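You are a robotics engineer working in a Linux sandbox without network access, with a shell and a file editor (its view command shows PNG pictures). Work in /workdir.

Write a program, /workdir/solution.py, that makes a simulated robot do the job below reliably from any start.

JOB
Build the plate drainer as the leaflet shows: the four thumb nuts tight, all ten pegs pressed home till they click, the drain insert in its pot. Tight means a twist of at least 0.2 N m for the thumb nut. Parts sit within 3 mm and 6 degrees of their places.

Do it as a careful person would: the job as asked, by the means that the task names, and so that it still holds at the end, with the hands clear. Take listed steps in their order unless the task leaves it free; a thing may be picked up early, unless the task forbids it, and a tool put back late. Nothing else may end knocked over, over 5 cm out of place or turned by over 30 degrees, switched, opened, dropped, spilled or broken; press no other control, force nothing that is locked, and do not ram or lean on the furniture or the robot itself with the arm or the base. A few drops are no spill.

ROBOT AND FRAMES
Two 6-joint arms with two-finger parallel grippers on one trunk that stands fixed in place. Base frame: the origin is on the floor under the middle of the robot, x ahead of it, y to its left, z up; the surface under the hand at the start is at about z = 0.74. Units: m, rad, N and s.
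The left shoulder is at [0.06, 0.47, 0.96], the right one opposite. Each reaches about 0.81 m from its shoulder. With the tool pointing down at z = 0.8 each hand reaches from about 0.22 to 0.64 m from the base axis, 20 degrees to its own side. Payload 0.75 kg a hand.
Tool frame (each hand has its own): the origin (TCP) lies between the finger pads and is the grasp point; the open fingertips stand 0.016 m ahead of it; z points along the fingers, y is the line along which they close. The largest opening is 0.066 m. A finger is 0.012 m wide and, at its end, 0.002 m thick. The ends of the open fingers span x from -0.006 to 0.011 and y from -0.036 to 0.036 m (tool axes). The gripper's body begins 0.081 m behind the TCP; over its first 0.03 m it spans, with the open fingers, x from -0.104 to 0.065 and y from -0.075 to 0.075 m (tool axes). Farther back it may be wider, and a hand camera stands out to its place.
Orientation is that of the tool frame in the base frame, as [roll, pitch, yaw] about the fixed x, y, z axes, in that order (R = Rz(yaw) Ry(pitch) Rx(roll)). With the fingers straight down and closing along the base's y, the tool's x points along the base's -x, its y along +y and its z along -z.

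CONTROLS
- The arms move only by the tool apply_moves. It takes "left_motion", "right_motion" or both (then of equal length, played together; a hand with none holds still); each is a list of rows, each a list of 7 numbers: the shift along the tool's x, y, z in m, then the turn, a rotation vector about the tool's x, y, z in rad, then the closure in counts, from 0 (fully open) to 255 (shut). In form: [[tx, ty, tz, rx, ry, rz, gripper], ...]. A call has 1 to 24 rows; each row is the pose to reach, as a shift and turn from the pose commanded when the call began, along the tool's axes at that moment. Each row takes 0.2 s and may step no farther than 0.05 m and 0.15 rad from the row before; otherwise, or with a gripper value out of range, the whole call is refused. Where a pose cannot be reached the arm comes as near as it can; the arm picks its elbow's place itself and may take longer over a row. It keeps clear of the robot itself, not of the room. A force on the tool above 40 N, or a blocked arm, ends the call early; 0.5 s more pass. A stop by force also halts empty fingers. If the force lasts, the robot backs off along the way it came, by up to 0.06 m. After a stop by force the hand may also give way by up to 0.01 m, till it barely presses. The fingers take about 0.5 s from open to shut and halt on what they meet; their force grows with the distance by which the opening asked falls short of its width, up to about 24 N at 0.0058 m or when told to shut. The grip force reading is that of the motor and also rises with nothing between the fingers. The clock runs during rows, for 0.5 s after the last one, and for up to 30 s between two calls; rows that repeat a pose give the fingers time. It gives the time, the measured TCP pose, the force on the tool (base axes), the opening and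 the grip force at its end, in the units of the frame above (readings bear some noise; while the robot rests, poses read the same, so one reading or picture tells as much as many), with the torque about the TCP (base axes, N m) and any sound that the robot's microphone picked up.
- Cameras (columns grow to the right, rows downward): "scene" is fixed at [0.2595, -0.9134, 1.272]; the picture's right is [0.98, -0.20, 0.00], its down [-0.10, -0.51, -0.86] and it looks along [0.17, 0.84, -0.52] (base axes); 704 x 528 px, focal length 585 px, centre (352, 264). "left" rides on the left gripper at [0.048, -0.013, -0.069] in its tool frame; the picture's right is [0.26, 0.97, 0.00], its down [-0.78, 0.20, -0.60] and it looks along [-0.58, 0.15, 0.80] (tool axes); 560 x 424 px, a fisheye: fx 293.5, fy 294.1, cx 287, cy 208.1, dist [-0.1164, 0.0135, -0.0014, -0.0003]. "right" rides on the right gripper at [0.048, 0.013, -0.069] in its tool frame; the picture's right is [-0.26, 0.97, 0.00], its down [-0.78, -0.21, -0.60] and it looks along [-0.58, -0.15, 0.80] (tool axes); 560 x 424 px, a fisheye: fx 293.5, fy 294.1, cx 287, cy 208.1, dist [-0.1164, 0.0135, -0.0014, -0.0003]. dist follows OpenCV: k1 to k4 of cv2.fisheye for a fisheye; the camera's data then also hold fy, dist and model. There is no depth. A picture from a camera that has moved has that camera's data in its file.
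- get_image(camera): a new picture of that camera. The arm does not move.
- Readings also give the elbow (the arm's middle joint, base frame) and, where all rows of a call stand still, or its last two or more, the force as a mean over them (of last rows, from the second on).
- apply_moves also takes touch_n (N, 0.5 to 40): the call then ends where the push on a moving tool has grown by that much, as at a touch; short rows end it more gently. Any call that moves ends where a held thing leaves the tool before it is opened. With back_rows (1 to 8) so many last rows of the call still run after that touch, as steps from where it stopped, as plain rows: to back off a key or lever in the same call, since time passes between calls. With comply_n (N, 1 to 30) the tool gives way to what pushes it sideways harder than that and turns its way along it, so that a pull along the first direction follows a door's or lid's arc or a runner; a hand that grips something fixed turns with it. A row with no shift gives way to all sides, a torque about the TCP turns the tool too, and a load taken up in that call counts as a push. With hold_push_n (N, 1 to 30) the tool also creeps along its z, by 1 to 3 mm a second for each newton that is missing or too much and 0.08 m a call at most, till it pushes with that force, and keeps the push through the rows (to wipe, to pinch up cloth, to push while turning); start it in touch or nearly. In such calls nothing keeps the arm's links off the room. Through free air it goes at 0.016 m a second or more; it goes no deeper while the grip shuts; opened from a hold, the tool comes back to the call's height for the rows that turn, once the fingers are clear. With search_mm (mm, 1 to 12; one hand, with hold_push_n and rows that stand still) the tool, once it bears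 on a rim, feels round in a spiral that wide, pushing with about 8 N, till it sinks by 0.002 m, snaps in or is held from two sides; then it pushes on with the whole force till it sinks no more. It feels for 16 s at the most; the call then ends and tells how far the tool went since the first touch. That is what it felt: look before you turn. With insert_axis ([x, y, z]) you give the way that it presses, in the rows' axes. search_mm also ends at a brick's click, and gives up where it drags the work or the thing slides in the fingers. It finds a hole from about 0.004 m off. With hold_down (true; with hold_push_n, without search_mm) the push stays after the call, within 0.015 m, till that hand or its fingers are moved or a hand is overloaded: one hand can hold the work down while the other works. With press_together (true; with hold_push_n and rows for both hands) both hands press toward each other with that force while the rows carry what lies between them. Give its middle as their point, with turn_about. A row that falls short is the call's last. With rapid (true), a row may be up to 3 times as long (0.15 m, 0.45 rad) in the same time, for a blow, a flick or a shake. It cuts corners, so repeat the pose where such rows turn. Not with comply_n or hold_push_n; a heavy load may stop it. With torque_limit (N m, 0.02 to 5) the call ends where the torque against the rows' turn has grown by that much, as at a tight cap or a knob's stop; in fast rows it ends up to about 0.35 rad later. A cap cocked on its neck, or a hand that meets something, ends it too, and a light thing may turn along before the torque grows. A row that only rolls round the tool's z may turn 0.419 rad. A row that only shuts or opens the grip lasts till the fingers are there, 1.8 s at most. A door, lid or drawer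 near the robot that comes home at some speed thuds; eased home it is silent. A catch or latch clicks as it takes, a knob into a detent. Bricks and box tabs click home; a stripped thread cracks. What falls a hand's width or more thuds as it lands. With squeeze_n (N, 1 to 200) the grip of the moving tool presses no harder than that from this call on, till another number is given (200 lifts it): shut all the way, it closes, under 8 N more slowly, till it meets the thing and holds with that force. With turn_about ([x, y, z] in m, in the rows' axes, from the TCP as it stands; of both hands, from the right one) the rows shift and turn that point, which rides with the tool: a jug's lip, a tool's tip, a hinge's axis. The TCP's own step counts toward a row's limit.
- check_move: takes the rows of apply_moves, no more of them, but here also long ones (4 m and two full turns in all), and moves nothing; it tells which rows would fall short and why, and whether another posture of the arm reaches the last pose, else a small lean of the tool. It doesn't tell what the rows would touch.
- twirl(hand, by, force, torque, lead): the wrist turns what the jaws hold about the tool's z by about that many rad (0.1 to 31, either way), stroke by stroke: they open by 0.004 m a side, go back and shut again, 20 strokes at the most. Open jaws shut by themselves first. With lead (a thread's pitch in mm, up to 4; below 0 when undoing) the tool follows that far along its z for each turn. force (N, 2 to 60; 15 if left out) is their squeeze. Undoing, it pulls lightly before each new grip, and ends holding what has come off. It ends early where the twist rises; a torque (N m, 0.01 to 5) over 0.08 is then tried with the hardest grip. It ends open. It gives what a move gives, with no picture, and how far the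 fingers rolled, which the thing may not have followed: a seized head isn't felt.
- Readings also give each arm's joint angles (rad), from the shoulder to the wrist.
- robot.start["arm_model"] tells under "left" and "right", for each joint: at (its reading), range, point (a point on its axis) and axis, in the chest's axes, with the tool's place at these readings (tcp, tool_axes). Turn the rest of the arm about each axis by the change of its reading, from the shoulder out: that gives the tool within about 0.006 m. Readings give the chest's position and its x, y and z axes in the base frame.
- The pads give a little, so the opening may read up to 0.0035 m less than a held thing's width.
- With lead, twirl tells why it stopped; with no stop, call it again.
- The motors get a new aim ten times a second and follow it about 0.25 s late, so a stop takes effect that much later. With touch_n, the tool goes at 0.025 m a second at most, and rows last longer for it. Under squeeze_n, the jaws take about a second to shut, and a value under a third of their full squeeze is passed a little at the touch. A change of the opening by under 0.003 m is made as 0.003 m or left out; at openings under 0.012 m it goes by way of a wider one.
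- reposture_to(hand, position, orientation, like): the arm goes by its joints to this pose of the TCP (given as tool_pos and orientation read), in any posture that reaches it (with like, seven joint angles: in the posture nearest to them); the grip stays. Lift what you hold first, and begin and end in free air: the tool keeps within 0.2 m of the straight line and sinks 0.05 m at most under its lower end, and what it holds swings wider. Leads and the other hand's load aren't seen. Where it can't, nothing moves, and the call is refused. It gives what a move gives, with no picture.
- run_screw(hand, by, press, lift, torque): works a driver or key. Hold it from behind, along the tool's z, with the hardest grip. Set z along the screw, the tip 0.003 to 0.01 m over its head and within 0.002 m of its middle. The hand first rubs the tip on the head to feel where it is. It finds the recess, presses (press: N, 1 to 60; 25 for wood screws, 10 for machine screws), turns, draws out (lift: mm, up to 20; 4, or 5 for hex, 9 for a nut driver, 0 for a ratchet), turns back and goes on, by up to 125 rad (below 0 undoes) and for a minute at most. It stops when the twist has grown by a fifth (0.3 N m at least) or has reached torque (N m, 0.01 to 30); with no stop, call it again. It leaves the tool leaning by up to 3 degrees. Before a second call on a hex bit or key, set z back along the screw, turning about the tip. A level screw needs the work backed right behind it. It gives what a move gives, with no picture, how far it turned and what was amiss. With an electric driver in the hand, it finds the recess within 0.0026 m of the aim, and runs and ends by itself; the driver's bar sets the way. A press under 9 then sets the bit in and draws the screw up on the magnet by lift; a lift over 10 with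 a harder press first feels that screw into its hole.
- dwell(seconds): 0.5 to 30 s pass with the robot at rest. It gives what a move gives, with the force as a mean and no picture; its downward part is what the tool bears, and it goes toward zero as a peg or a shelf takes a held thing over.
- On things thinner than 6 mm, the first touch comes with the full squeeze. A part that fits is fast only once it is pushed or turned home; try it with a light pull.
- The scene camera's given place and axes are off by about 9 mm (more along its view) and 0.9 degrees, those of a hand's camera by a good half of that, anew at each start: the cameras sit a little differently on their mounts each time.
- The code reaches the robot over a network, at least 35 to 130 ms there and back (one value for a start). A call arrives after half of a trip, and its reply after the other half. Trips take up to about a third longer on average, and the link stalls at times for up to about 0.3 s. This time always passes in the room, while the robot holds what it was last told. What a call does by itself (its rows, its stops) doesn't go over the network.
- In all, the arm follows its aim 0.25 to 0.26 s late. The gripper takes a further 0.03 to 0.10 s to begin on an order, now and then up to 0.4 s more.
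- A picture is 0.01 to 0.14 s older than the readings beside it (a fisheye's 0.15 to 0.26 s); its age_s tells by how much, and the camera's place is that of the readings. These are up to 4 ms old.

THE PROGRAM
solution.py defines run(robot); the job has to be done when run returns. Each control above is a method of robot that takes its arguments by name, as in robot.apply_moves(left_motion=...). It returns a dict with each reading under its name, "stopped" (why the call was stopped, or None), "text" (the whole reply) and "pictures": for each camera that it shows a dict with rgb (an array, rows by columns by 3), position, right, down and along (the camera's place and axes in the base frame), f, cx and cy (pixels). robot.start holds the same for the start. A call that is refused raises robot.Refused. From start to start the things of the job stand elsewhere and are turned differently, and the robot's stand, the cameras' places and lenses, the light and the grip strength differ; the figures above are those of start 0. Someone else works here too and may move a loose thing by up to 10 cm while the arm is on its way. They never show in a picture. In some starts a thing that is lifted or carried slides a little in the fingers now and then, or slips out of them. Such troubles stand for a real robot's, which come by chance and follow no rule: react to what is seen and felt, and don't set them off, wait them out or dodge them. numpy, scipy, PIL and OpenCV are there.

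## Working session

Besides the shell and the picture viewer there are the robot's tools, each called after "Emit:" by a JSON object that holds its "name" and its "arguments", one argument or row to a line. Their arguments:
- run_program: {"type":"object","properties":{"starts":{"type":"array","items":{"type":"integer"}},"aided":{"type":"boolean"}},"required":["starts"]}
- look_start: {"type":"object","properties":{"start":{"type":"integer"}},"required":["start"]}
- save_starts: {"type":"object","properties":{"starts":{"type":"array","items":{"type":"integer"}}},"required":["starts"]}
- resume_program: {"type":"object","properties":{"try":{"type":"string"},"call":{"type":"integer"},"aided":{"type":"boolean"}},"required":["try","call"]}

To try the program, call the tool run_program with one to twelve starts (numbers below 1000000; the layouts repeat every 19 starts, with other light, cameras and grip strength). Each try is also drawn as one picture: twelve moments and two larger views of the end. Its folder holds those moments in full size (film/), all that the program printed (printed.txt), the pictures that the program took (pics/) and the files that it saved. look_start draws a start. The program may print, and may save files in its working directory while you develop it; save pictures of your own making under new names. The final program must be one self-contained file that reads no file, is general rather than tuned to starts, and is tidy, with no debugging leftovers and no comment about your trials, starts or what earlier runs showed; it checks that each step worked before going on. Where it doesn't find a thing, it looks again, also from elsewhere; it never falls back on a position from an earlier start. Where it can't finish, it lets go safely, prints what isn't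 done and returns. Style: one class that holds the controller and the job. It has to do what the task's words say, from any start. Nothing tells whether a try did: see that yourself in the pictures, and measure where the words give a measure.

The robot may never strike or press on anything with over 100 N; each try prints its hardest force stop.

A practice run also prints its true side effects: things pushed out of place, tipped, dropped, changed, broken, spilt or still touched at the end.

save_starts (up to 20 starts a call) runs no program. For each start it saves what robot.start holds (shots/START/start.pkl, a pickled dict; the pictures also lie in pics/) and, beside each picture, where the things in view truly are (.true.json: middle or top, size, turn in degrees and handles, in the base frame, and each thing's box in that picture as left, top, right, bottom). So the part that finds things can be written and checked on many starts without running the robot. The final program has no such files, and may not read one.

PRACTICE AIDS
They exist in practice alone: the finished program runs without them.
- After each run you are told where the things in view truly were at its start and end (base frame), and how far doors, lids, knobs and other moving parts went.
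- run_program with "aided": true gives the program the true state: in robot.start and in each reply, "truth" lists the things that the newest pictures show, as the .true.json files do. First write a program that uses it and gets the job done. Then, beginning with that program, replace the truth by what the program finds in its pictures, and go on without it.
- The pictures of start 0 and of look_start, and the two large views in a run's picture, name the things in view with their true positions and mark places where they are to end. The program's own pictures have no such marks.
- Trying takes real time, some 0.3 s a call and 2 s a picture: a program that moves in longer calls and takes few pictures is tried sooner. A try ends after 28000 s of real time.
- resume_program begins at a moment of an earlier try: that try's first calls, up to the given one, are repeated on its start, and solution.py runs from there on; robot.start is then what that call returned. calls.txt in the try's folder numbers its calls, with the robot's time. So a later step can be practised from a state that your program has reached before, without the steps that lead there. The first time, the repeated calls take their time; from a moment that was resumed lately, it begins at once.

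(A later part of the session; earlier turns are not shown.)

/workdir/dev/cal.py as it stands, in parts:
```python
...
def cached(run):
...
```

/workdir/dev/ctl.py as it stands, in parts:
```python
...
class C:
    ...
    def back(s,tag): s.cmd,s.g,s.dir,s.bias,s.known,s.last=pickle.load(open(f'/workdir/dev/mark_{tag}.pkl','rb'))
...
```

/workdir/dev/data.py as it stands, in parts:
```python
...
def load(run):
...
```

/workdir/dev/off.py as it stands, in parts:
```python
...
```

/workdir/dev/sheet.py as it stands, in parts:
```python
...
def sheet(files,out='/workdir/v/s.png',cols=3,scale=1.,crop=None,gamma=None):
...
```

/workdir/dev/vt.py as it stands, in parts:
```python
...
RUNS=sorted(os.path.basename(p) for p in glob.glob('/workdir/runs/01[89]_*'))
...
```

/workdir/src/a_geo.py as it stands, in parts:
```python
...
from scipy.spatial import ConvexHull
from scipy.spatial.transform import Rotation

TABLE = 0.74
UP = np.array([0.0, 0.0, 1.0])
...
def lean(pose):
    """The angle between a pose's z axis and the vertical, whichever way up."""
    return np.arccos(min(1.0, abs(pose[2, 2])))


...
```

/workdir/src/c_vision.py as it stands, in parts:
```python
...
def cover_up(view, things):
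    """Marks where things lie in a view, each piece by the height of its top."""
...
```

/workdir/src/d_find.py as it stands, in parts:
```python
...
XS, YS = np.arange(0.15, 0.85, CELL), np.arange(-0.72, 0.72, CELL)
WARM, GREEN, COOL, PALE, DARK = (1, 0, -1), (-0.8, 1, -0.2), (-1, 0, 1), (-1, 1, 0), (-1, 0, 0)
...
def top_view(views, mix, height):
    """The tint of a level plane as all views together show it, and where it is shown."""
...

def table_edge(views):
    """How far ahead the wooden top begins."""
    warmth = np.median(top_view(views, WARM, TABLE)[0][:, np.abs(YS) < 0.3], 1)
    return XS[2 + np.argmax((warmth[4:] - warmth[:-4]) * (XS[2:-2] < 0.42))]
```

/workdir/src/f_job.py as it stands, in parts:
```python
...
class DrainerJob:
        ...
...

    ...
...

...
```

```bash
        view.joints = backward(inverse(arm.shoulder) @ view.given @ inverse(arm.given_mount))[0][0]
        view.camera = arm.root @ forward(view.joints + arm.offsets)[0] @ arm.mount
        view.hand = view.blank.copy()
        for part in finger_shape(view.width):
            paint(view.hand, view.lens, inverse(arm.mount), part, 9, 3)
        view.cover = view.hand
        return view

    def look(self, arm):
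        return self.register(self.picture(arm))

    def survey(self):
        """Pictures of the whole table from both hands."""
        def pose(arm, x, y, z, yaw, tilt):
            return frame((x, arm.side * y, z), pointing(arm.side * np.radians(yaw), np.radians(tilt)))

        for arm in self.arms[::-1]:
            self.reposture(arm, pose(arm, *SURVEY[0]))
        views = []
        for stop in SURVEY:
            self.move_both([between(arm.pose, [pose(arm, *stop)], 0.04, 0.135) for arm in self.arms])
            views += [self.picture(arm) for arm in self.arms]
        return views

    def calibrate(self, views):
        """Finds the base, and the errors of both arms and their cameras from how they see it."""
        for arm in self.arms:
            own = [view for view in views if view.arm is arm]
            given = np.mean([inverse(view.reading) @ view.given for view in own], 0)
            arm.given_mount = frame(given[:3, 3], squared(given[:3, :3].T))
            arm.fingers = find_fingers(own, arm.given_mount).pose
            arm.mount = inverse(arm.fingers) @ arm.given_mount
        base = None
        for doubt, reaches, enough in (([0.015] * 3 + [0.05] * 3, (20, 12, 6, 4), 0.68),
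                                       ([0.004] * 3 + [0.015] * 3, (10, 6, 4), 0.6)):
            sightings = []
            for view in map(self.register, views):
                if abs(view.reading[1, 3]) < 0.38:
                    guess = base if base is not None else spot_base(
                        view, frame((0.52, 0, TABLE), rot(-UP * np.pi / 2)), 0.14, 0.4)
                    result = guess is not None and fit(SHAPES["base"], guess, [view], doubt, reaches)
                    if result and result.score > enough and result.count > 120:
                        sightings.append((view, result))
            if any(sum(view.arm is arm for view, _ in sightings) < 3 for arm in self.arms):
                raise LookupError("the drainer's base was not found")
            base = self.adjust(sightings)
        for view in views:
            self.register(view)
        self.base = Record(kind="base", pose=base, seat=None)

    def adjust(self, sightings):
        """Fits joint offsets, camera mounts and shoulder places so that all sightings of the base agree."""
        middle = np.median([result.pose for _, result in sightings], 0)
        start = frame((*middle[:2, 3], TABLE), rot(UP * heading(middle[:, 0])))
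        doubt = np.r_[0.02, 0.012, 0.015, 0.05, 0.04, 0.05, [0.006] * 3, [0.008] * 3, [0.003] * 6]
        weights = []
        for view, result in sightings:
            swing = lever(result.pose[:3, 3] - view.camera[:3, 3]) * ([0.0004] * 3 + [0.0015] * 3)
            weights.append(np.linalg.cholesky(np.linalg.inv(np.linalg.inv(result.info) + swing @ swing.T)).T)

        def misfit(values):
            base, misses = nudged(start, np.r_[values[36:38], 0, 0, 0, values[38]]), []
            for arm, own in zip(self.arms, values[:36].reshape(2, 18)):
                arm.offsets, arm.root = own[:6], arm.shoulder @ twist(own[12:])
                arm.mount = inverse(twist(own[6:12])) @ arm.given_mount
                misses += [own / doubt, gap(twist(own[6:12]), arm.fingers) / [7e-4, 7e-4, 1e-3, 3e-3, 4e-3, 3e-3]]
            tools = forward([view.joints + view.arm.offsets for view, _ in sightings])
            for (view, result), tool, weight in zip(sightings, tools, weights):
                camera = view.arm.root @ tool @ view.arm.mount
                misses.append(weight @ gap(result.pose, view.camera @ inverse(camera) @ base))
            return np.concatenate(misses)

        values = np.concatenate([np.r_[arm.offsets, gap(np.eye(4), arm.fingers), np.zeros(6)]
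                                 for arm in self.arms] + [np.zeros(3)])
        for loss in ("soft_l1", "cauchy"):
            values = least_squares(misfit, values, x_scale=0.01, loss=loss, f_scale=1.5, ftol=1e-4).x
        misfit(values)
        return nudged(start, np.r_[values[36:38], 0, 0, 0, values[38]])

    def take_stock(self, views):
        """Finds the parts, and maps the table with what stands fixed on and about it."""
        self.things = [self.base]
        for kind, count in COUNTS.items():
            self.things += discover(kind, count, views, self.things)
        self.edge = table_edge(views)
        pegs = [thing.pose[:3, 3] for thing in self.of_kind("peg")]
        ahead = GRID_X - self.edge
        aside = GRID_Y - (np.median(pegs, 0)[1] + 0.305 if pegs else 0.0)
        leaflet = np.clip(2 * (ahead - 0.365), 0, 0.26) * (np.abs(aside) < 0.225)
        basket = 0.15 * ((ahead > 0.265) & (aside < -0.49))
        stand = 0.1 * (GRID_X < 0.195)
        holders = np.zeros(GRID_X.shape)
        for x, y, _ in pegs:
            holders[(np.abs(GRID_X - x) < 0.013) & (np.abs(GRID_Y - y) < 0.024)] = 0.034
        self.ground = TABLE + np.maximum.reduce([leaflet, basket, stand, holders])
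        self.allowed = (ahead > 0.015) & (ahead < 0.45) & (np.abs(aside) < 0.58) & (self.ground == TABLE)

    def of_kind(self, kind):
        return [thing for thing in self.things if thing.kind == kind]

    def sight(self, thing, view, doubt, reaches=(10, 6, 4)):
        """Fits a known thing anew in a view."""
        cover_up(view, [other for other in self.things if other is not thing and other.kind != "board"])
        return fit(SHAPES[thing.kind], thing.pose, [view], doubt, reaches)

    def sight_base(self, view):
        """The base's pose as this view has it. What lies on the base is moved along with it."""
        result = self.sight(self.base, view, [0.003, 0.003, 0.001, 0.004, 0.004, 0.02], (14, 8, 4))
        if result.score < 0.5:
            view.cover = view.hand
            guess = spot_base(view, self.base.pose, 0.11, 0.4)
            if guess is None:
                return None
            result = fit(SHAPES["base"], guess, [view], [0.01, 0.01, 0.002, 0.01, 0.01, 0.05], (24, 12, 6, 4))
            if result.score < 0.5:
                return None
        self.shift_base(frame((*result.pose[:2, 3], TABLE), rot(UP * heading(result.pose[:, 0]))))
        return result.pose

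    def shift_base(self, pose):
        old = self.base.pose
        for thing in self.things:
            if outside_base(old, thing.pose[:3, 3]) < 0 and all(thing is not arm.held for arm in self.arms):
                thing.pose = pose @ inverse(old) @ thing.pose

    def sight_loose(self, thing, view):
        """Checks that a loose part lies where it was, and refines its pose."""
        tilt = 0.015 if lean(thing.pose) < 0.03 else 0.06
        result = self.sight(thing, view, [0.003, 0.003, 0.0015, tilt, tilt, 0.04], (14, 8, 4))
        found = result.score > 0.38 and result.count > 20
        if found:
            thing.pose = result.pose
        return found

    def sight_held(self, arm, view):
        """Refines where the held part lies in the hand. Tells whether it was seen there."""
        own = Record(lens=view.lens, rgb=view.rgb, cover=view.hand, camera=arm.mount)
        parts, doubt = SHAPES[arm.held.kind], [0.002, 0.0007, 0.002, 0.02, 0.06, 0.02]
        best = None
        for x, z, pitch in [(0, 0, 0)] + list(product((-0.004, 0.004), (0, 0.006), (-0.12, 0.12))):
            guess = shift(x, 0, z) @ spin(y=pitch) @ arm.in_hand
            result = fit(parts, guess, [own], doubt, (16, 8, 4), about=np.array([0.003, 0, 0.008]))
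            if best is None or result.score > best.score + 0.03:
                best = result
            if best.score > 0.6:
                break
        if best.score > 0.3:
            arm.in_hand = best.pose
            arm.held.pose = arm.pose @ arm.in_hand
        return best.score > 0.3

    def look_round(self, place):
        """Pictures of a place from three sides."""
        arm = min(self.arms, key=lambda arm: size(place[:2] - arm.root[:2, 3]))
        outward = place[:2] - arm.root[:2, 3]
        over = arm.root[:2, 3] + unit(outward) * np.clip(size(outward), 0.25, 0.57)
        land, views = self.land(), []
        arm.opening = 0.066
        for turn in (-1.5, 0, 1.5):
            poses = np.array([frame((*over, z), pointing(heading(outward) + turn, 0.2, heading(outward)))
                              for z in (0.9, 0.94, 0.98, 1.02)])
            clear = clearance(land.wide, poses, np.r_[BODY, fingers(0.066)]) > 0.03
            self.travel(arm, poses[np.argmax(clear) if clear.any() else -1])
            views.append(self.look(arm))
        return views

    def search(self, kind, last_seen):
        """Looks for a part of a kind that is not accounted for: where it last was, then everywhere."""
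        places = [np.array([self.edge + ahead, y]) for ahead in (0.1, 0.27) for y in (-0.45, -0.15, 0.15, 0.45)]
        views = []
        for place in [last_seen[:2]] + sorted(places, key=lambda place: size(place - last_seen[:2])):
            views = views[-6:] + self.look_round(place)
            found = discover(kind, 1, views, self.things)
            if found:
                self.things += found
                return
        raise LookupError(f"a {kind} was not found")

    def find_again(self, thing):
        self.things = [other for other in self.things if other is not thing]
        self.search(thing.kind, thing.pose[:3, 3])

    # ------------------------------------------------------------ handling

    def holding(self, arm):
        """Whether the fingers still hold their part. If they don't, it is looked for."""
        if arm.width > arm.hold.width - 0.0055:
            return True
        thing, arm.held = arm.held, None
        self.grip(arm, 0.03)
        self.find_again(thing)
        return False

    def pick(self, thing, way):
        """Takes a part up and sees how it lies in the hand."""
        arm = way.arm
        arm.opening = 0.066 if thing.kind != "peg" else 0.05
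        self.travel(arm, raised(thing.pose @ way.tool, 0.042))
        if not self.sight_loose(thing, self.look(arm)):
            self.find_again(thing)
            return False
        tool = thing.pose @ way.tool
        arm.opening = way.grip.opening
        self.settle(arm, raised(tool, 0.03), 0.0015)
        if not (self.move(arm, [tool], step=0.012, free=False) and self.grip(arm, 0)
                and abs(arm.width - way.grip.width + 0.0015) < 0.0045):
            self.let_go(arm, way.grip.opening)
            self.find_again(thing)
            return False
        slip = carry(inverse(arm.pose), tool[:3, 3]) * [1, 0, 1]
        arm.held, arm.hold, arm.in_hand = thing, way.grip, shift(*slip) @ way.held
        self.move(arm, [raised(arm.pose, 0.04 if thing.kind == "peg" else 0.025)], step=0.008, free=False)
        return self.holding(arm)

    def let_go(self, arm, opening):
        """Opens the fingers and draws them back."""
        arm.held = None
        self.grip(arm, opening)
        back = arm.pose @ shift(z=-0.015)
        self.move(arm, [back, raised(back, 0.03)], step=0.015)

    def put_down(self, arm, released, rested):
        """Sets the held part down at a pose, and sees how it has come to rest."""
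        thing = arm.held
        tool = released @ inverse(arm.in_hand)
        self.travel(arm, raised(tool, 0.025))
        if not self.holding(arm):
            return
        self.sight_held(arm, self.look(arm))
        pose = resting(thing.kind, released[:3, 3], tool[:3, :3] @ arm.in_hand[:3, :3],
                       underside(thing.kind, released))
        self.move(arm, [pose @ inverse(arm.in_hand)], step=0.008, free=False)
        thing.pose = frame((*thing.pose[:2, 3], rested[2, 3]), rested[:3, :3])
        self.let_go(arm, arm.hold.width + 0.016)
        if not self.sight_loose(thing, self.look(arm)):
            self.find_again(thing)

    def best_staging(self, thing, takes, ends, keep_out=False):
        """The best of the promising ways to put a part down that pass a full check."""
        land, passed = self.land(thing), []
        for plan in staging(self.arms, thing, takes, ends, land, self.allowed & ~np.bool_(keep_out))[:1500]:
            take = plan.take
            if any(size(plan.rested[:3, 3] - other.rested[:3, 3]) < 0.01 and other.total < np.inf for other in passed):
                continue
            plan.total = plan.cost + cheapest(take.arm, plan.released @ inverse(take.held)[None],
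                                              take.grip.width + 0.016, land)[0]
            if plan.total < np.inf:
                then = ways(self.arms, thing.kind, plan.rested, land, lambda arm: ends[arm.name], True)
                plan.total += then[0].cost if then else 30 if plan.direct else 0
                passed.append(plan)
                if len(passed) == 8:
                    break
        return min(passed, key=lambda plan: plan.total, default=None)

    def restage(self, thing, ends, keep_out=False):
        """Moves a part to a better place, and rights it as far as one grip allows."""
        takes = ways(self.arms, thing.kind, thing.pose, self.land(), lambda arm: GRIPS[thing.kind], True)
        plan = self.best_staging(thing, takes, ends, keep_out) if takes else None
        if plan is None:
            self.find_again(thing)
        elif self.pick(thing, plan.take):
            self.put_down(plan.take.arm, plan.released, plan.rested)

    def set_aside(self, arm, ends):
        """Puts the held part down where it can be taken afresh."""
        take = Record(arm=arm, grip=arm.hold, held=arm.in_hand, cost=0.0)
        plan = self.best_staging(arm.held, [take], ends)
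        if plan is None:
            raise LookupError(f"no room to put a {arm.held.kind} down")
        self.put_down(arm, plan.released, plan.rested)

    # ------------------------------------------------------------ drawing the base near

    def work_place(self):
        """Where the base is in reach of both upright hands: at the table's edge, between the boards."""
        boards = np.vstack([carry(board.pose, SKINS["board"][::7]) for board in self.of_kind("board")] + [UP * 9 + 9])
        poses = [frame((max(self.edge + 0.09, 0.38), y, TABLE), rot(-UP * np.pi / 2))
                 for y in np.arange(-0.06, 0.06, 0.002)]
        return max(poses, key=lambda pose: min(outside_base(pose, boards).min(), 0.008)
                   - 0.2 * abs(pose[1, 3] + 0.015))

    def bring_base(self):
        """Clears the way, and slides the base to the work place."""
        goal = self.work_place()
        for _ in range(16):
            miss = gap(self.base.pose, goal)
            if size(miss[:2]) < 0.008 and abs(miss[5]) < 0.05:
                return
            path = [self.base.pose] + between(self.base.pose, [goal], 0.02, 0.04)
            blocking = [thing for thing in self.things if thing.kind in HOLDS and min(
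                outside_base(pose, carry(thing.pose, SKINS[thing.kind][::5])).min() for pose in path) < 0.006]
            if not blocking:
                self.drag(goal)
                continue
            grid = np.dstack([GRID_X, GRID_Y, GRID_X])
            sweep = np.min([outside_base(pose, grid) for pose in path], 0) < 0.02
            seat = next(seat for seat in self.open_seats if seat.kind == blocking[0].kind)
            self.restage(blocking[0], endings(self.arms, seat.kind, goal @ seat.pose, relief(self.ground, [])), sweep)
        raise LookupError("the base could not be drawn near")

    def drag(self, goal):
        """Slides the base by its near rim, with one hand toward each end."""
        land, holds = self.land(), []
        for arm in self.arms:
            tools = np.array([shift(-arm.side * u, -0.083, 0.0105) @ spin(z=end) @ spin(y=tilt) @ frame(axes=DOWN)
                              @ shift(-0.004, 0, -0.0145)
                              for u in np.arange(0.085, 0.14, 0.01) for end in (0, np.pi)
                              for tilt in (0, 0.15, -0.15, 0.3, -0.3, -0.45)])
            cost, index = cheapest(arm, self.base.pose @ tools, 0.018, land, strain(arm, goal @ tools))
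            if cost == np.inf:
                raise LookupError("the base's rim is out of reach")
            holds.append(tools[index])
        for arm, hold in zip(self.arms, holds):
            arm.opening = 0.05
            self.cross(arm, raised(self.base.pose @ hold, 0.05))
        for arm, hold in zip(self.arms, holds):
            expected = self.base.pose
            seen = self.sight_base(self.look(arm))
            if seen is None or size(gap(expected, seen)[:2]) > 0.012:
                self.let_go_both()
                return self.find_base()
            arm.opening = 0.02
            self.settle(arm, raised(seen @ hold, 0.02), 0.002)
            self.move(arm, [seen @ hold], step=0.008, free=False)
        for arm in self.arms:
            self.grip(arm, 0)
        path = between(self.base.pose, [goal], 0.012, 0.03)
        self.move_both([[pose @ inverse(self.base.pose) @ arm.pose for pose in path] for arm in self.arms])
        self.shift_base(goal)
        self.let_go_both()
        return self.find_base()

    def let_go_both(self):
        for arm in self.arms:
            self.grip(arm, max(arm.opening, 0.02))
        self.move_both([between(arm.pose, [raised(arm.pose, 0.07)], 0.02, 0.1) for arm in self.arms])

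    def find_base(self):
        if all(self.sight_base(self.look(arm)) is None for arm in self.arms):
            if all(self.sight_base(view) is None for view in self.look_round(self.base.pose[:3, 3])):
                raise LookupError("the base was lost from sight")
EOF
cat > src/g_fit.py <<'EOF'

    # ------------------------------------------------------------ fitting parts

    def aim(self, seat, view):
        """A seat's pose as a view has it, from the part that receives the new one."""
        base = self.sight_base(view)
        if base is None:
            return None
        goal = base @ seat.pose
        hosts = [thing for thing in self.of_kind({"peg": "rail", "insert": "pot"}.get(seat.kind)) if thing.seat]
        if hosts:
            host = min(hosts, key=lambda thing: size(thing.pose[:3, 3] - goal[:3, 3]))
            guess = Record(kind=host.kind, pose=base @ host.seat.pose)
            cover_up(view, [thing for thing in self.things if thing is not host and thing.kind != "board"])
            result = fit(SHAPES[host.kind], guess.pose, [view], [0.001, 0.001, 0.0007, 0.01, 0.005, 0.005], (8, 4))
            if result.score > 0.4:
                goal = result.pose @ inverse(host.seat.pose) @ seat.pose
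        return goal

    def tool_for(self, arm, goal, near):
        """The tool pose, nearest to a given one, that puts the held part at a goal."""
        kind, part = arm.held.kind, near @ arm.in_hand
        if kind == "nut":
            axes = rot(np.cross(near[:3, 2], -UP)) @ near[:3, :3]
            return frame(goal[:3, 3] - axes @ arm.in_hand[:3, 3], axes)
        if kind in ROUND:
            axes = Rotation.align_vectors([goal[:3, 2]], [part[:3, 2]])[0].as_matrix() @ part[:3, :3]
            return frame(goal[:3, 3], axes) @ inverse(arm.in_hand)
        return goal @ spin(z=np.pi * (goal[:3, 0] @ part[:3, 0] < 0)) @ inverse(arm.in_hand)

    def feel_round(self, arm, inner, outer):
        """Circles the part over its seat in a widening spiral, by the wrist alone."""
        angles = np.arange(1, 13) * 2 * np.pi / 5.6
        radii = np.linspace(inner, outer, 12) / size(arm.in_hand[:3, 3] + UP * HAND)
        centre = arm.command
        self.send([(arm, [centre @ shift(z=-HAND) @ spin(r * np.cos(a), r * np.sin(a)) @ shift(z=HAND)
                          for r, a in zip(radii, angles)] + [centre])])

    def enter(self, arm, seat, tool):
        """Lowers the held part onto its seat and feels for the way in. Tells whether it went in."""
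        mouth = raised(tool, seat.depth)
        self.move(arm, [raised(mouth, 0.002), raised(mouth, -0.005)], step=0.004, free=False)
        for inner, outer in ((0.001, 0.003), (0.003, 0.006), (0, 0)):
            if arm.pose[2, 3] < mouth[2, 3] - (0.0018 if seat.kind == "nut" else 0.0028):
                return True
            if outer:
                self.feel_round(arm, inner, outer)
                self.send([(arm, [raised(arm.command, -0.001)] * 2)])
        return False

    def sink(self, arm, tool, within=0.0025):
        """Slides a part that has found its way in down to its seat. Tells whether it got there."""
        for _ in range(4):
            down = frame((*arm.pose[:2, 3], tool[2, 3] - 0.002), tool[:3, :3])
            self.move(arm, [down], step=0.005, free=False)
            if arm.pose[2, 3] < tool[2, 3] + within:
                return True
            self.feel_round(arm, 0.001, 0.003)
        return arm.pose[2, 3] < tool[2, 3] + within

    def roll(self, arm, angle, step=0.41, lead=0.0, **options):
        count = int(abs(angle) / step) + 1
        return self.play([(arm, np.outer(np.arange(1, count + 1) / count, [0, 0, lead * angle, 0, 0, angle]))],
                         **options)

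    def screw(self, arm, tool):
        """Runs the held nut down its stud, stroke by stroke, and tightens it."""
        arm.held = None
        for _ in range(12):
            if not self.roll(arm, ROLL_LIMIT - arm.joints[5], lead=0.00015, torque_limit=0.25):
                return True
            self.grip(arm, 0.036)
            self.roll(arm, -ROLL_LIMIT - arm.joints[5])
            self.grip(arm, 0)
        return False

    def press(self, arm, tool):
        """Pushes the held peg down ever harder till it clicks."""
        self.heard = ""
        self.sink_to = tool
        for push in (5, 10, 15, 20, 25):
            down = frame((*arm.pose[:2, 3], min(arm.pose[2, 3] - 0.002, tool[2, 3])), arm.pose[:3, :3])
            self.move(arm, [down], step=0.004, push=push, wait=2, free=False)
            if "click" in self.heard:
                return True
        return False

    def fit_in(self, arm, seat, ends):
        """Brings the held part to its seat and makes it fast there."""
        thing, kind = arm.held, seat.kind
        goal = self.base.pose @ seat.pose
        tools = goal @ TURNINGS[kind] @ inverse(arm.in_hand)
        cost, index = cheapest(arm, tools, arm.hold.width + 0.008, self.land(thing))
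        if cost == np.inf:
            return self.set_aside(arm, ends)
        tool = self.tool_for(arm, goal, tools[index])
        self.travel(arm, raised(tool, seat.depth + 0.008))
        for _ in range(8):
            if not self.holding(arm):
                return None
            view = self.look(arm)
            goal = self.aim(seat, view) if self.sight_held(arm, view) else None
            if goal is None:
                break
            tool = self.tool_for(arm, goal, tool)
            miss = gap(arm.pose, tool)
            if size(miss[:2]) < 0.005 and size(miss[3:]) < 0.07 and self.enter(arm, seat, tool):
                if {"nut": self.screw, "peg": self.press}.get(kind, self.sink)(arm, tool):
                    thing.pose = goal @ inverse(seat.pose) @ seat.pose
                    self.let_go(arm, arm.hold.width + 0.012)
                    self.reposture(arm, arm.pose)
                    return self.confirm(arm, thing, seat)
            self.move(arm, [raised(arm.pose, tool[2, 3] + seat.depth + 0.008 - arm.pose[2, 3]),
                            raised(tool, seat.depth + 0.008)], step=0.008, free=False)
        return self.holding(arm) and self.set_aside(arm, ends)

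    def confirm(self, arm, thing, seat):
        """Sees that a part that has been let go sits in its place."""
        view = self.look(arm)
        goal = self.aim(seat, view)
        if goal is not None:
            thing.pose = goal
            result = self.sight(thing, view, [0.002, 0.002, 0.002, 0.03, 0.03, 0.02], (10, 6, 4))
            if result.score > 0.35 and size(result.pose[:3, 3] - goal[:3, 3]) < 0.003:
                thing.pose, thing.seat = self.base.pose @ seat.pose, seat
                return True
        return self.find_again(thing)

    def install(self, seat):
        """Fills one seat, with whichever part of its kind is handiest."""
        kind = seat.kind
        for _ in range(8):
            loose = [thing for thing in self.of_kind(kind) if not thing.seat]
            if not loose:
                self.search(kind, self.base.pose[:3, 3])
                continue
            land = self.land()
            ends = endings(self.arms, kind, self.base.pose @ seat.pose, land)
            loose.sort(key=lambda thing: size(thing.pose[:2, 3] - self.base.pose[:2, 3]))
            options = [(way, thing) for thing in loose[:4]
                       for way in ways(self.arms, kind, thing.pose, land, lambda arm: ends[arm.name], True)[:1]]
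            if options:
                way, thing = min(options, key=lambda option: option[0].cost)
                if self.pick(thing, way) and self.fit_in(way.arm, seat, ends):
                    return
            else:
                self.restage(min(loose, key=lambda thing: lean(thing.pose)), ends)
        raise LookupError(f"the {seat.name} could not be fitted")

    def prepare(self):
        views = self.survey()
        self.calibrate(views)
        self.read(self.robot.dwell(seconds=0.5))
        self.take_stock(views)

    def run(self):
        try:
            self.prepare()
            self.bring_base()
            while self.open_seats:
                self.install(self.open_seats[0])
                self.open_seats.pop(0)
        except (LookupError, self.robot.Refused) as trouble:
            print(f"Stopped: {trouble}. Not done:", ", ".join(seat.name for seat in self.open_seats))
        for arm in self.arms:
            self.park(arm)


def run(robot):
    DrainerJob(robot).run()
EOF
cat > dev/off.py <<'EOF'
"""offline planner test with a teleporting world"""
import sys,glob,pickle,time
sys.path.insert(0,'/workdir/dev')
for f in sorted(glob.glob('/workdir/src/*.py')): exec(compile(open(f).read(),f,'exec'))
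LOG=[]
np.set_printoptions(precision=3,suppress=True,linewidth=200)
import multiprocessing as mp
def desc(arm,tool):
    q,s=backward(inverse(arm.root)@tool); return '%s s%.3f t%d'%(arm.name[0].upper(),s[0],np.degrees(lean(tool)))
class Off(DrainerJob):
    def read(s,r): pass
    def pick(s,thing,way):
        s.out.append('  pick %s %s l%d %s a%.2f c%.1f'%(thing.kind,thing.pose[:2,3],np.degrees(lean(thing.pose)),desc(way.arm,thing.pose@way.tool),way.grip.family[1],way.cost)); a=way.arm; a.held,a.hold,a.in_hand=thing,way.grip,way.held; s.n+=1; return True
    def put_down(s,arm,rel,rest):
        s.out[-1]+=' -> put %s l%d/%d %s'%(rest[:3,3],np.degrees(lean(rel)),np.degrees(lean(rest)),desc(arm,rel@inverse(arm.in_hand))); arm.held.pose=rest; arm.held=None
    def fit_in(s,arm,seat,ends):
        goal=s.base.pose@seat.pose; tools=goal@TURNINGS[seat.kind]@inverse(arm.in_hand); c,i=cheapest(arm,tools,arm.hold.width+.008,s.land(arm.held))
        s.out[-1]+=' => %s %s c%.1f'%(seat.name,desc(arm,tools[i]),c); arm.held.pose=goal; arm.held.seat=seat; arm.held=None; return True
    def find_again(s,t): raise LookupError('no plan for %s at %s'%(t.kind,t.pose[:3,3]))
    def cross(s,*a): raise StopIteration
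    def drag(s,goal):
        try: DrainerJob.drag(s,goal)
        except StopIteration: pass
        s.out.append('  drag %s -> %s'%(s.base.pose[:2,3],goal[:2,3])); s.shift_base(goal)
def job(run):
    global discover,table_edge
    cv2.setNumThreads(1); t0=time.time(); K=pickle.load(open(f'/workdir/dev/cache/K{run}.pkl','rb'))
    j=Off(Record(start=None)); j.out=[]; j.n=0; j.base=K[0]; j.base.seat=None
    K=[k for k in K if k.kind!='board' or abs(k.pose[1,3])>.15]
    discover=lambda kind,*a:[k for k in K if k.kind==kind]; table_edge=lambda v:np.mean([k.pose[0,3] for k in K if k.kind=='peg'])-.17
    j.take_stock([]); err=''
    try:
        j.bring_base()
        while j.open_seats: j.install(j.open_seats[0]); j.open_seats.pop(0)
    except LookupError as e: err=' FAIL '+str(e)
    open(f'/workdir/v/off{run[9:]}.txt','w').write('\n'.join(j.out)+'\n')
    return '%s(%d) picks %d %ds%s'%(run[9:],int(run[9:])%19,j.n,time.time()-t0,err)
if __name__=='__main__':
    R=sorted(p.split('/K')[-1][:-4] for p in glob.glob('/workdir/dev/cache/K*.pkl')); R=[r for r in R if len(sys.argv)<2 or r[9:] in sys.argv[1:]]
    with mp.Pool(2) as p:
        for o in p.imap(job,R): print(o,flush=True)
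EOF
time ./py dev/off.py 19 20; cat v/off19.txt
```

```text
Traceback (most recent call last):
  File "/workdir/dev/off.py", line 4, in <module>
    for f in sorted(glob.glob('/workdir/src/*.py')): exec(compile(open(f).read(),f,'exec'))
                                                          ~~~~~~~^^^^^^^^^^^^^^^^^^^^^^^^^
  File "/workdir/src/g_fit.py", line 4
    def aim(self, seat, view):
IndentationError: unexpected indent

real	0m1.025s
user	0m0.556s
sys	0m0.193s
cat: v/off19.txt: No such file or directory
```

```bash
cd /workdir; cat > dev/load.py <<'EOF'
import glob as _g
_src=''.join(open(f).read() for f in sorted(_g.glob('/workdir/src/*.py'))); open('/workdir/dev/all.py','w').write(_src)
exec(compile(_src,'/workdir/dev/all.py','exec'))
LOG=[]
EOF
sed -i "s|^for f in sorted(glob.glob('/workdir/src.*|exec(open('/workdir/dev/load.py').read())|" dev/off.py; time ./py dev/off.py 19 20; cat v/off19.txt
```

```text
19(0) picks 24 3s
20(1) picks 8 1s FAIL no plan for nut at [ 0.602 -0.111  0.747]
  pick bearer [ 0.324 -0.031] l0 R s0.516 t0 a0.00 c0.0 -> put [ 0.54  -0.356  0.76 ] l0/0 R s0.495 t0
  drag [ 0.521 -0.04 ] -> [ 0.38  -0.016]
  pick bearer [ 0.54  -0.356] l0 R s0.495 t0 a0.00 c0.1 => right bearer R s0.505 t0 c0.0
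  pick bearer [0.553 0.216] l0 L s0.508 t14 a-0.26 c3.4 => left bearer L s0.437 t14 c1.7
  pick rail [0.519 0.363] l0 L s0.426 t15 a-0.26 c0.5 => far rail L s0.541 t14 c0.2
  pick rail [0.476 0.284] l0 L s0.458 t0 a0.00 c0.0 => near rail L s0.530 t0 c0.0
  pick nut [ 0.393 -0.487] l0 R s0.344 t8 a0.00 c4.1 => far right nut R s0.534 t0 c0.0
  pick nut [ 0.334 -0.211] l0 R s0.403 t14 a-0.26 c0.3 -> put [ 0.552 -0.324  0.759] l0/0 R s0.515 t14
  pick nut [ 0.552 -0.324] l0 R s0.513 t0 a0.00 c0.0 => near right nut R s0.477 t0 c0.0
  pick nut [ 0.444 -0.514] l0 R s0.369 t14 a-0.26 c0.3 -> put [0.332 0.012 0.787] l0/0 R s0.504 t14
  pick nut [0.332 0.012] l0 L s0.534 t0 a0.00 c0.0 => far left nut L s0.503 t0 c0.0
  pick nut [ 0.606 -0.246] l40 R s0.546 t11 a0.80 c2.9 -> put [ 0.332 -0.016  0.787] l0/0 R s0.421 t45
  pick nut [ 0.332 -0.016] l0 L s0.558 t0 a0.00 c0.7 => near left nut L s0.443 t0 c0.0
  pick peg [ 0.422 -0.28 ] l0 R s0.522 t40 a-0.70 c2.5 => peg 1 of the far row R s0.542 t40 c1.0
  pick peg [ 0.472 -0.28 ] l0 R s0.524 t29 a-0.52 c1.5 => peg 2 of the far row R s0.544 t29 c0.6
  pick peg [ 0.472 -0.356] l0 R s0.503 t29 a-0.52 c1.3 => peg 3 of the far row R s0.519 t29 c0.4
  pick peg [ 0.472 -0.318] l0 R s0.396 t14 a-0.26 c0.5 => peg 4 of the far row R s0.544 t14 c0.3
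  pick peg [ 0.472 -0.394] l0 R s0.376 t14 a-0.26 c0.3 => peg 5 of the far row R s0.520 t14 c0.1
  pick peg [ 0.422 -0.318] l0 R s0.476 t29 a-0.52 c1.2 => peg 1 of the near row R s0.526 t29 c0.4
  pick peg [ 0.472 -0.432] l0 R s0.374 t14 a-0.26 c0.7 => peg 2 of the near row R s0.548 t14 c0.4
  pick peg [ 0.422 -0.356] l0 R s0.345 t14 a-0.26 c0.3 => peg 3 of the near row R s0.521 t14 c0.1
  pick peg [ 0.422 -0.394] l0 R s0.380 t0 a0.00 c0.3 => peg 4 of the near row R s0.543 t0 c0.2
  pick peg [ 0.422 -0.432] l0 R s0.374 t0 a0.00 c0.0 => peg 5 of the near row R s0.519 t0 c0.0
  pick pot [ 0.309 -0.387] l17 R s0.247 t3 a-0.26 c1.9 => pot R s0.413 t14 c0.1
  pick insert [ 0.351 -0.295] l0 R s0.357 t0 a0.00 c0.0 => insert R s0.470 t0 c0.0
real	0m4.106s
user	0m5.456s
sys	0m0.202s
```

```bash
cd /workdir; cat > /tmp/a.py <<'EOF'
from cal import *
np.set_printoptions(precision=3,suppress=True)
ims=[]
for run in RUNS:
    c=cached(run); K=pickle.load(open(f'/workdir/dev/cache/K{run}.pkl','rb'))
    for v in c.V: cover_up(v,[])
    im,sh=top_view(c.V,WARM,TABLE); edge=table_edge(c.V); yc=np.median([k.pose[1,3] for k in K if k.kind=='peg'])+.305
    g=np.repeat((np.clip(im/1.,0,1)*255).astype(np.uint8)[...,None],3,2)
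    i=lambda x:int((x-XS[0])/CELL); j=lambda y:int((y-YS[0])/CELL)
    cv2.rectangle(g,(j(yc-.225),i(edge+.365)),(j(yc+.225),i(1)),(255,0,0)); cv2.rectangle(g,(0,i(edge+.265)),(j(yc-.49),i(1)),(255,0,0))
    cv2.putText(g,run[9:],(5,40),0,.5,(0,255,0)); ims.append(g[20:])
sheet(ims,cols=3)
EOF
./py /tmp/a.py
```

```text
(no output)
```

View /workdir/v/s.png

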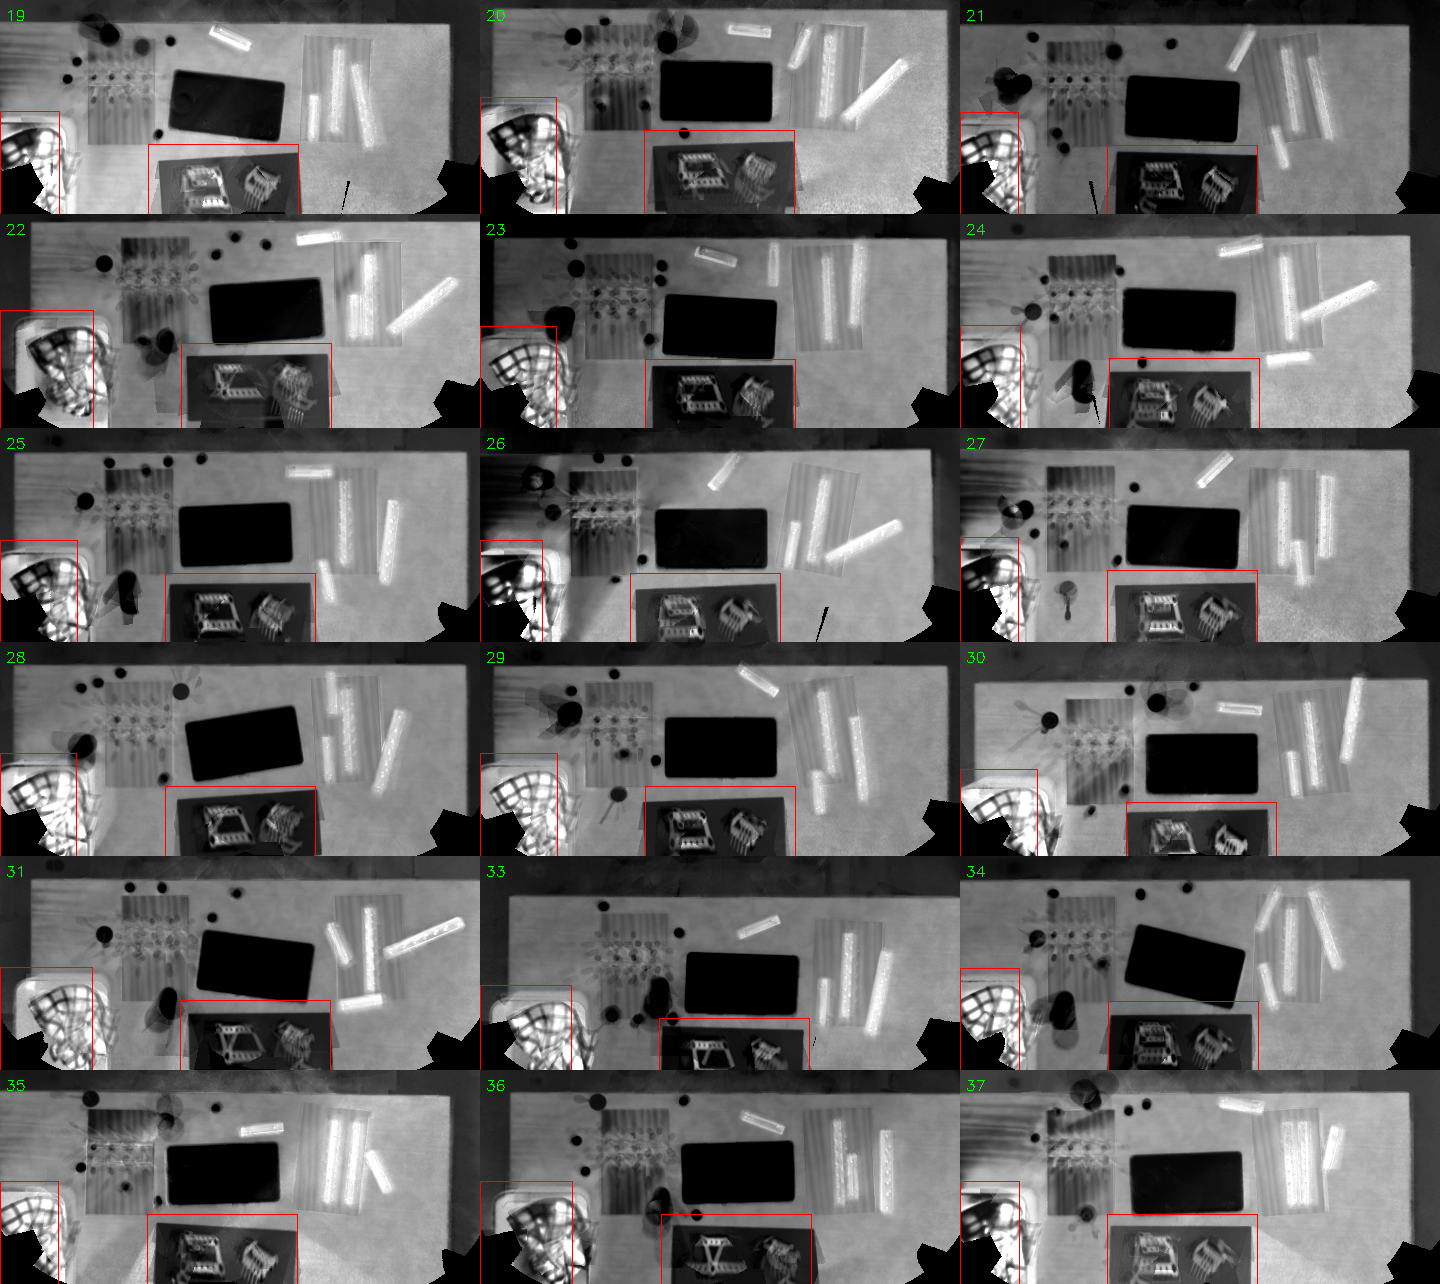

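```bash
cd /workdir; python3 - <<'EOF'
s=open('src/d_find.py').read()
a=s.index('def table_edge')
s=s[:a]+'''def table_bounds(views, middle):
    """How far ahead the wooden top begins, and the line on which the leaflet stands at its back."""
    warmth = top_view(views, WARM, TABLE)[0]
    rises, xs = warmth[4:] - warmth[:-4], XS[2:-2]
    edge = xs[np.argmax(np.median(rises[:, np.abs(YS - middle) < 0.3], 1) * (xs < 0.42))]
    behind = np.abs(xs - edge - 0.4) < 0.05
    sides = middle + np.linspace(-0.15, 0.15, 6)
    feet = [xs[np.argmin(np.median(rises[:, np.abs(YS - y) < 0.03], 1) * behind)] for y in sides]
    slope, start = siegelslopes(feet, sides)
    return edge, slope, start
'''
open('src/d_find.py','w').write(s)
s=open('src/a_geo.py').read().replace("import Rotation\n","import Rotation\nfrom scipy.stats import siegelslopes\n"); open('src/a_geo.py','w').write(s)
s=open('src/f_job.py').read()
s=s.replace('''        self.edge = table_edge(views)
        pegs = [thing.pose[:3, 3] for thing in self.of_kind("peg")]
        ahead = GRID_X - self.edge
        aside = GRID_Y - (np.median(pegs, 0)[1] + 0.305 if pegs else 0.0)
        leaflet = np.clip(2 * (ahead - 0.365), 0, 0.26) * (np.abs(aside) < 0.225)
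''','''        pegs = [thing.pose[:3, 3] for thing in self.of_kind("peg")]
        middle = np.median(pegs, 0)[1] + 0.305 if pegs else 0.0
        self.edge, slope, foot = table_bounds(views, middle)
        ahead, aside = GRID_X - self.edge, GRID_Y - middle
        leaflet = np.clip(1.9 * (GRID_X - foot - slope * GRID_Y + 0.003), 0, 0.26) * (np.abs(aside) < 0.225)
''')
open('src/f_job.py','w').write(s)
s=open('dev/off.py').read().replace("global discover,table_edge","global discover,table_bounds").replace("table_edge=lambda v:np.mean([k.pose[0,3] for k in K if k.kind=='peg'])-.17","table_bounds=lambda *a:pickle.load(open(f'/workdir/dev/cache/T{run}.pkl','rb'))"); open('dev/off.py','w').write(s)
EOF
cat > /tmp/a.py <<'EOF'
from cal import *
for run in RUNS:
    c=cached(run); K=pickle.load(open(f'/workdir/dev/cache/K{run}.pkl','rb'))
    for v in c.V: cover_up(v,[k for k in K if k.kind!='board'])
    yc=np.median([k.pose[1,3] for k in K if k.kind=='peg'])+.305
    T=table_bounds(c.V,yc); pickle.dump(T,open(f'/workdir/dev/cache/T{run}.pkl','wb')); print(run[9:],'%.3f %.3f %.3f'%(T[0],T[1],T[2]+T[1]*yc-T[0]),end=' | ')
EOF
./py /tmp/a.py; echo; time ./py dev/off.py
```

```text
19 0.279 -0.050 0.401 | 20 0.237 -0.025 0.403 | 21 0.282 0.033 0.386 | 22 0.231 -0.013 0.401 | 23 0.282 0.000 0.381 | 24 0.279 0.000 0.402 | 25 0.282 0.000 0.393 | 26 0.282 -0.050 0.404 | 27 0.273 0.000 0.405 | 28 0.279 -0.075 0.389 | 29 0.279 -0.050 0.401 | 30 0.327 -0.021 0.388 | 31 0.279 0.000 0.402 | 33 0.333 0.025 0.392 | 34 0.282 0.000 0.402 | 35 0.279 0.050 0.401 | 36 0.279 0.033 0.400 | 37 0.276 0.000 0.402 | 
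19(0) picks 23 3s
20(1) picks 10 2s FAIL no plan for nut at [ 0.276 -0.343  0.75 ]
21(2) picks 25 3s
22(3) picks 26 4s
23(4) picks 26 4s
24(5) picks 24 3s
25(6) picks 24 3s
26(7) picks 23 3s
27(8) picks 8 2s FAIL no plan for nut at [ 0.522 -0.493  0.747]
28(9) picks 24 3s
29(10) picks 23 3s
30(11) picks 11 2s FAIL no plan for nut at [ 0.703 -0.326  0.752]
31(12) picks 24 3s
33(14) picks 14 3s FAIL the far right nut could not be fitted
34(15) picks 25 3s
35(16) picks 9 2s FAIL no plan for nut at [ 0.499 -0.476  0.747]
36(17) picks 8 1s FAIL no plan for nut at [ 0.636 -0.076  0.747]
37(18) picks 24 3s
real	0m31.669s
user	0m58.302s
sys	0m0.380s
```

```bash
cd /workdir; for n in 20 27 30 33 35 36; do echo == $n; grep -v "rail\|bearer" v/off$n.txt | cut -c1-150; done; cat > /tmp/a.py <<'EOF'
from cal import *
np.set_printoptions(precision=3,suppress=True)
for n in '20 27 30 33 35 36'.split():
    K=pickle.load(open(glob.glob(f'/workdir/dev/cache/K*start{n}.pkl')[0],'rb')); print(n,[(k.kind,*np.round(k.pose[:3,3],3).tolist(),np.round(k.pose[:3,2],2).tolist() if lean(k.pose)>.1 else '') for k in K if k.kind in('nut','pot','insert')])
EOF
./py /tmp/a.py
```

```text
== 20
  pick pot [ 0.341 -0.16 ] l0 R s0.495 t30 a-0.52 c0.7 -> put [ 0.388 -0.508  0.78 ] l0/0 R s0.334 t29
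  drag [ 0.481 -0.012] -> [ 0.38  -0.016]
  pick nut [ 0.52  -0.359] l0 R s0.474 t0 a0.00 c0.0 => far right nut R s0.534 t0 c0.0
  pick nut [ 0.519 -0.223] l0 R s0.521 t0 a0.00 c0.0 => near right nut R s0.477 t0 c0.0
  pick nut [ 0.602 -0.111] l0 R s0.549 t29 a-0.52 c0.7 -> put [0.336 0.096 0.787] l0/0 R s0.531 t29
  pick nut [0.336 0.096] l0 L s0.466 t0 a0.00 c0.0 => far left nut L s0.503 t0 c0.0
== 27
  pick nut [ 0.388 -0.198] l0 R s0.426 t0 a0.00 c0.0 -> put [ 0.548 -0.324  0.756] l0/0 R s0.509 t0
  drag [ 0.53  -0.051] -> [ 0.38 -0.03]
  pick nut [ 0.548 -0.324] l0 R s0.509 t0 a0.00 c0.0 => far right nut R s0.524 t0 c0.0
  pick nut [ 0.552 -0.407] l0 R s0.496 t0 a0.00 c0.0 => near right nut R s0.465 t0 c0.0
== 30
  pick pot [ 0.391 -0.132] l0 R s0.416 t29 a-0.52 c0.8 -> put [ 0.616 -0.324  0.789] l0/0 R s0.493 t29
  pick nut [ 0.344 -0.021] l0 R s0.531 t0 a0.00 c0.0 -> put [ 0.408 -0.24   0.756] l0/0 R s0.417 t0
  drag [0.568 0.004] -> [ 0.417 -0.016]
  pick nut [ 0.408 -0.24 ] l0 R s0.417 t0 a0.00 c1.1 => far right nut R s0.560 t0 c0.7
  pick nut [ 0.354 -0.214] l0 R s0.390 t0 a0.00 c1.6 => near right nut R s0.499 t0 c0.0
  pick nut [ 0.642 -0.225] l0 R s0.586 t14 a-0.26 c2.6 -> put [0.372 0.04  0.787] l0/0 R s0.549 t14
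  pick nut [0.372 0.04 ] l0 L s0.533 t0 a0.00 c0.0 => far left nut L s0.531 t0 c0.0
== 33
  pick nut [ 0.439 -0.127] l0 R s0.462 t14 a-0.26 c0.1 -> put [ 0.424 -0.212  0.757] l0/0 R s0.396 t14
  drag [0.586 0.062] -> [0.423 0.016]
  pick nut [ 0.424 -0.212] l0 R s0.446 t0 a0.00 c0.0 -> put [ 0.424 -0.212  0.757] l0/0 R s0.446 t0
  pick nut [ 0.424 -0.212] l0 R s0.446 t0 a0.00 c0.0 -> put [ 0.424 -0.212  0.757] l0/0 R s0.446 t0
  pick nut [ 0.424 -0.212] l0 R s0.446 t0 a0.00 c0.0 -> put [ 0.424 -0.212  0.757] l0/0 R s0.446 t0
  pick nut [ 0.424 -0.212] l0 R s0.446 t0 a0.00 c0.0 -> put [ 0.424 -0.212  0.757] l0/0 R s0.446 t0
  pick nut [ 0.424 -0.212] l0 R s0.446 t0 a0.00 c0.0 -> put [ 0.424 -0.212  0.757] l0/0 R s0.446 t0
  pick nut [ 0.424 -0.212] l0 R s0.446 t0 a0.00 c0.0 -> put [ 0.424 -0.212  0.757] l0/0 R s0.446 t0
  pick nut [ 0.424 -0.212] l0 R s0.446 t0 a0.00 c0.0 -> put [ 0.424 -0.212  0.757] l0/0 R s0.446 t0
  pick nut [ 0.424 -0.212] l0 R s0.446 t0 a0.00 c0.0 -> put [ 0.424 -0.212  0.757] l0/0 R s0.446 t0
== 35
  pick pot [ 0.364 -0.226] l0 R s0.455 t29 a-0.52 c0.7 -> put [ 0.42  -0.548  0.78 ] l0/0 R s0.359 t29
  pick nut [ 0.324 -0.077] l0 R s0.474 t0 a0.00 c0.0 -> put [ 0.364 -0.324  0.757] l0/0 R s0.337 t0
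  drag [ 0.516 -0.05 ] -> [ 0.38  -0.016]
  pick nut [ 0.555 -0.339] l0 R s0.512 t0 a0.00 c0.0 => far right nut R s0.534 t0 c0.0
  pick nut [ 0.364 -0.324] l0 R s0.337 t0 a0.00 c0.0 => near right nut R s0.477 t0 c0.0
== 36
  pick nut [ 0.304 -0.112] l0 R s0.433 t0 a0.00 c0.0 -> put [ 0.552 -0.268  0.756] l0/0 R s0.532 t0
  drag [0.512 0.05 ] -> [0.38 0.02]
  pick nut [ 0.42  -0.429] l0 R s0.362 t0 a0.00 c1.1 => far right nut R s0.560 t0 c0.8
  pick nut [ 0.552 -0.268] l0 R s0.532 t0 a0.00 c0.0 => near right nut R s0.506 t0 c0.0
20 [('pot', 0.341, -0.16, 0.779, ''), ('nut', 0.602, -0.111, 0.747, ''), ('nut', 0.276, -0.343, 0.75, [-0.71, 0.02, 0.71]), ('nut', 0.52, -0.359, 0.756, ''), ('nut', 0.519, -0.223, 0.756, ''), ('insert', 0.319, -0.441, 0.791, '')]
27 [('pot', 0.453, -0.527, 0.779, ''), ('nut', 0.388, -0.198, 0.748, ''), ('nut', 0.6, -0.25, 0.75, [-0.0, 0.72, 0.69]), ('nut', 0.522, -0.493, 0.747, ''), ('nut', 0.552, -0.407, 0.757, ''), ('insert', 0.721, -0.397, 0.756, [0.98, -0.02, -0.18])]
30 [('pot', 0.391, -0.132, 0.779, ''), ('nut', 0.354, -0.214, 0.747, ''), ('nut', 0.703, -0.326, 0.752, [1.0, 0.02, 0.08]), ('nut', 0.642, -0.225, 0.756, ''), ('nut', 0.344, -0.021, 0.747, ''), ('insert', 0.443, -0.45, 0.792, '')]
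33 [('pot', 0.593, -0.183, 0.79, ''), ('nut', 0.36, -0.349, 0.747, ''), ('nut', 0.439, -0.127, 0.747, ''), ('nut', 0.686, -0.249, 0.758, ''), ('nut', 0.687, -0.144, 0.747, ''), ('insert', 0.676, -0.323, 0.802, '')]
35 [('pot', 0.364, -0.226, 0.779, ''), ('nut', 0.499, -0.476, 0.747, ''), ('nut', 0.597, -0.246, 0.753, [-0.61, 0.79, 0.02]), ('nut', 0.555, -0.339, 0.756, ''), ('nut', 0.324, -0.077, 0.747, ''), ('insert', 0.295, -0.447, 0.792, '')]
36 [('pot', 0.582, -0.181, 0.79, ''), ('nut', 0.51, -0.404, 0.746, ''), ('nut', 0.42, -0.429, 0.746, ''), ('nut', 0.636, -0.076, 0.747, ''), ('nut', 0.304, -0.112, 0.747, ''), ('insert', 0.305, -0.367, 0.791, '')]
```

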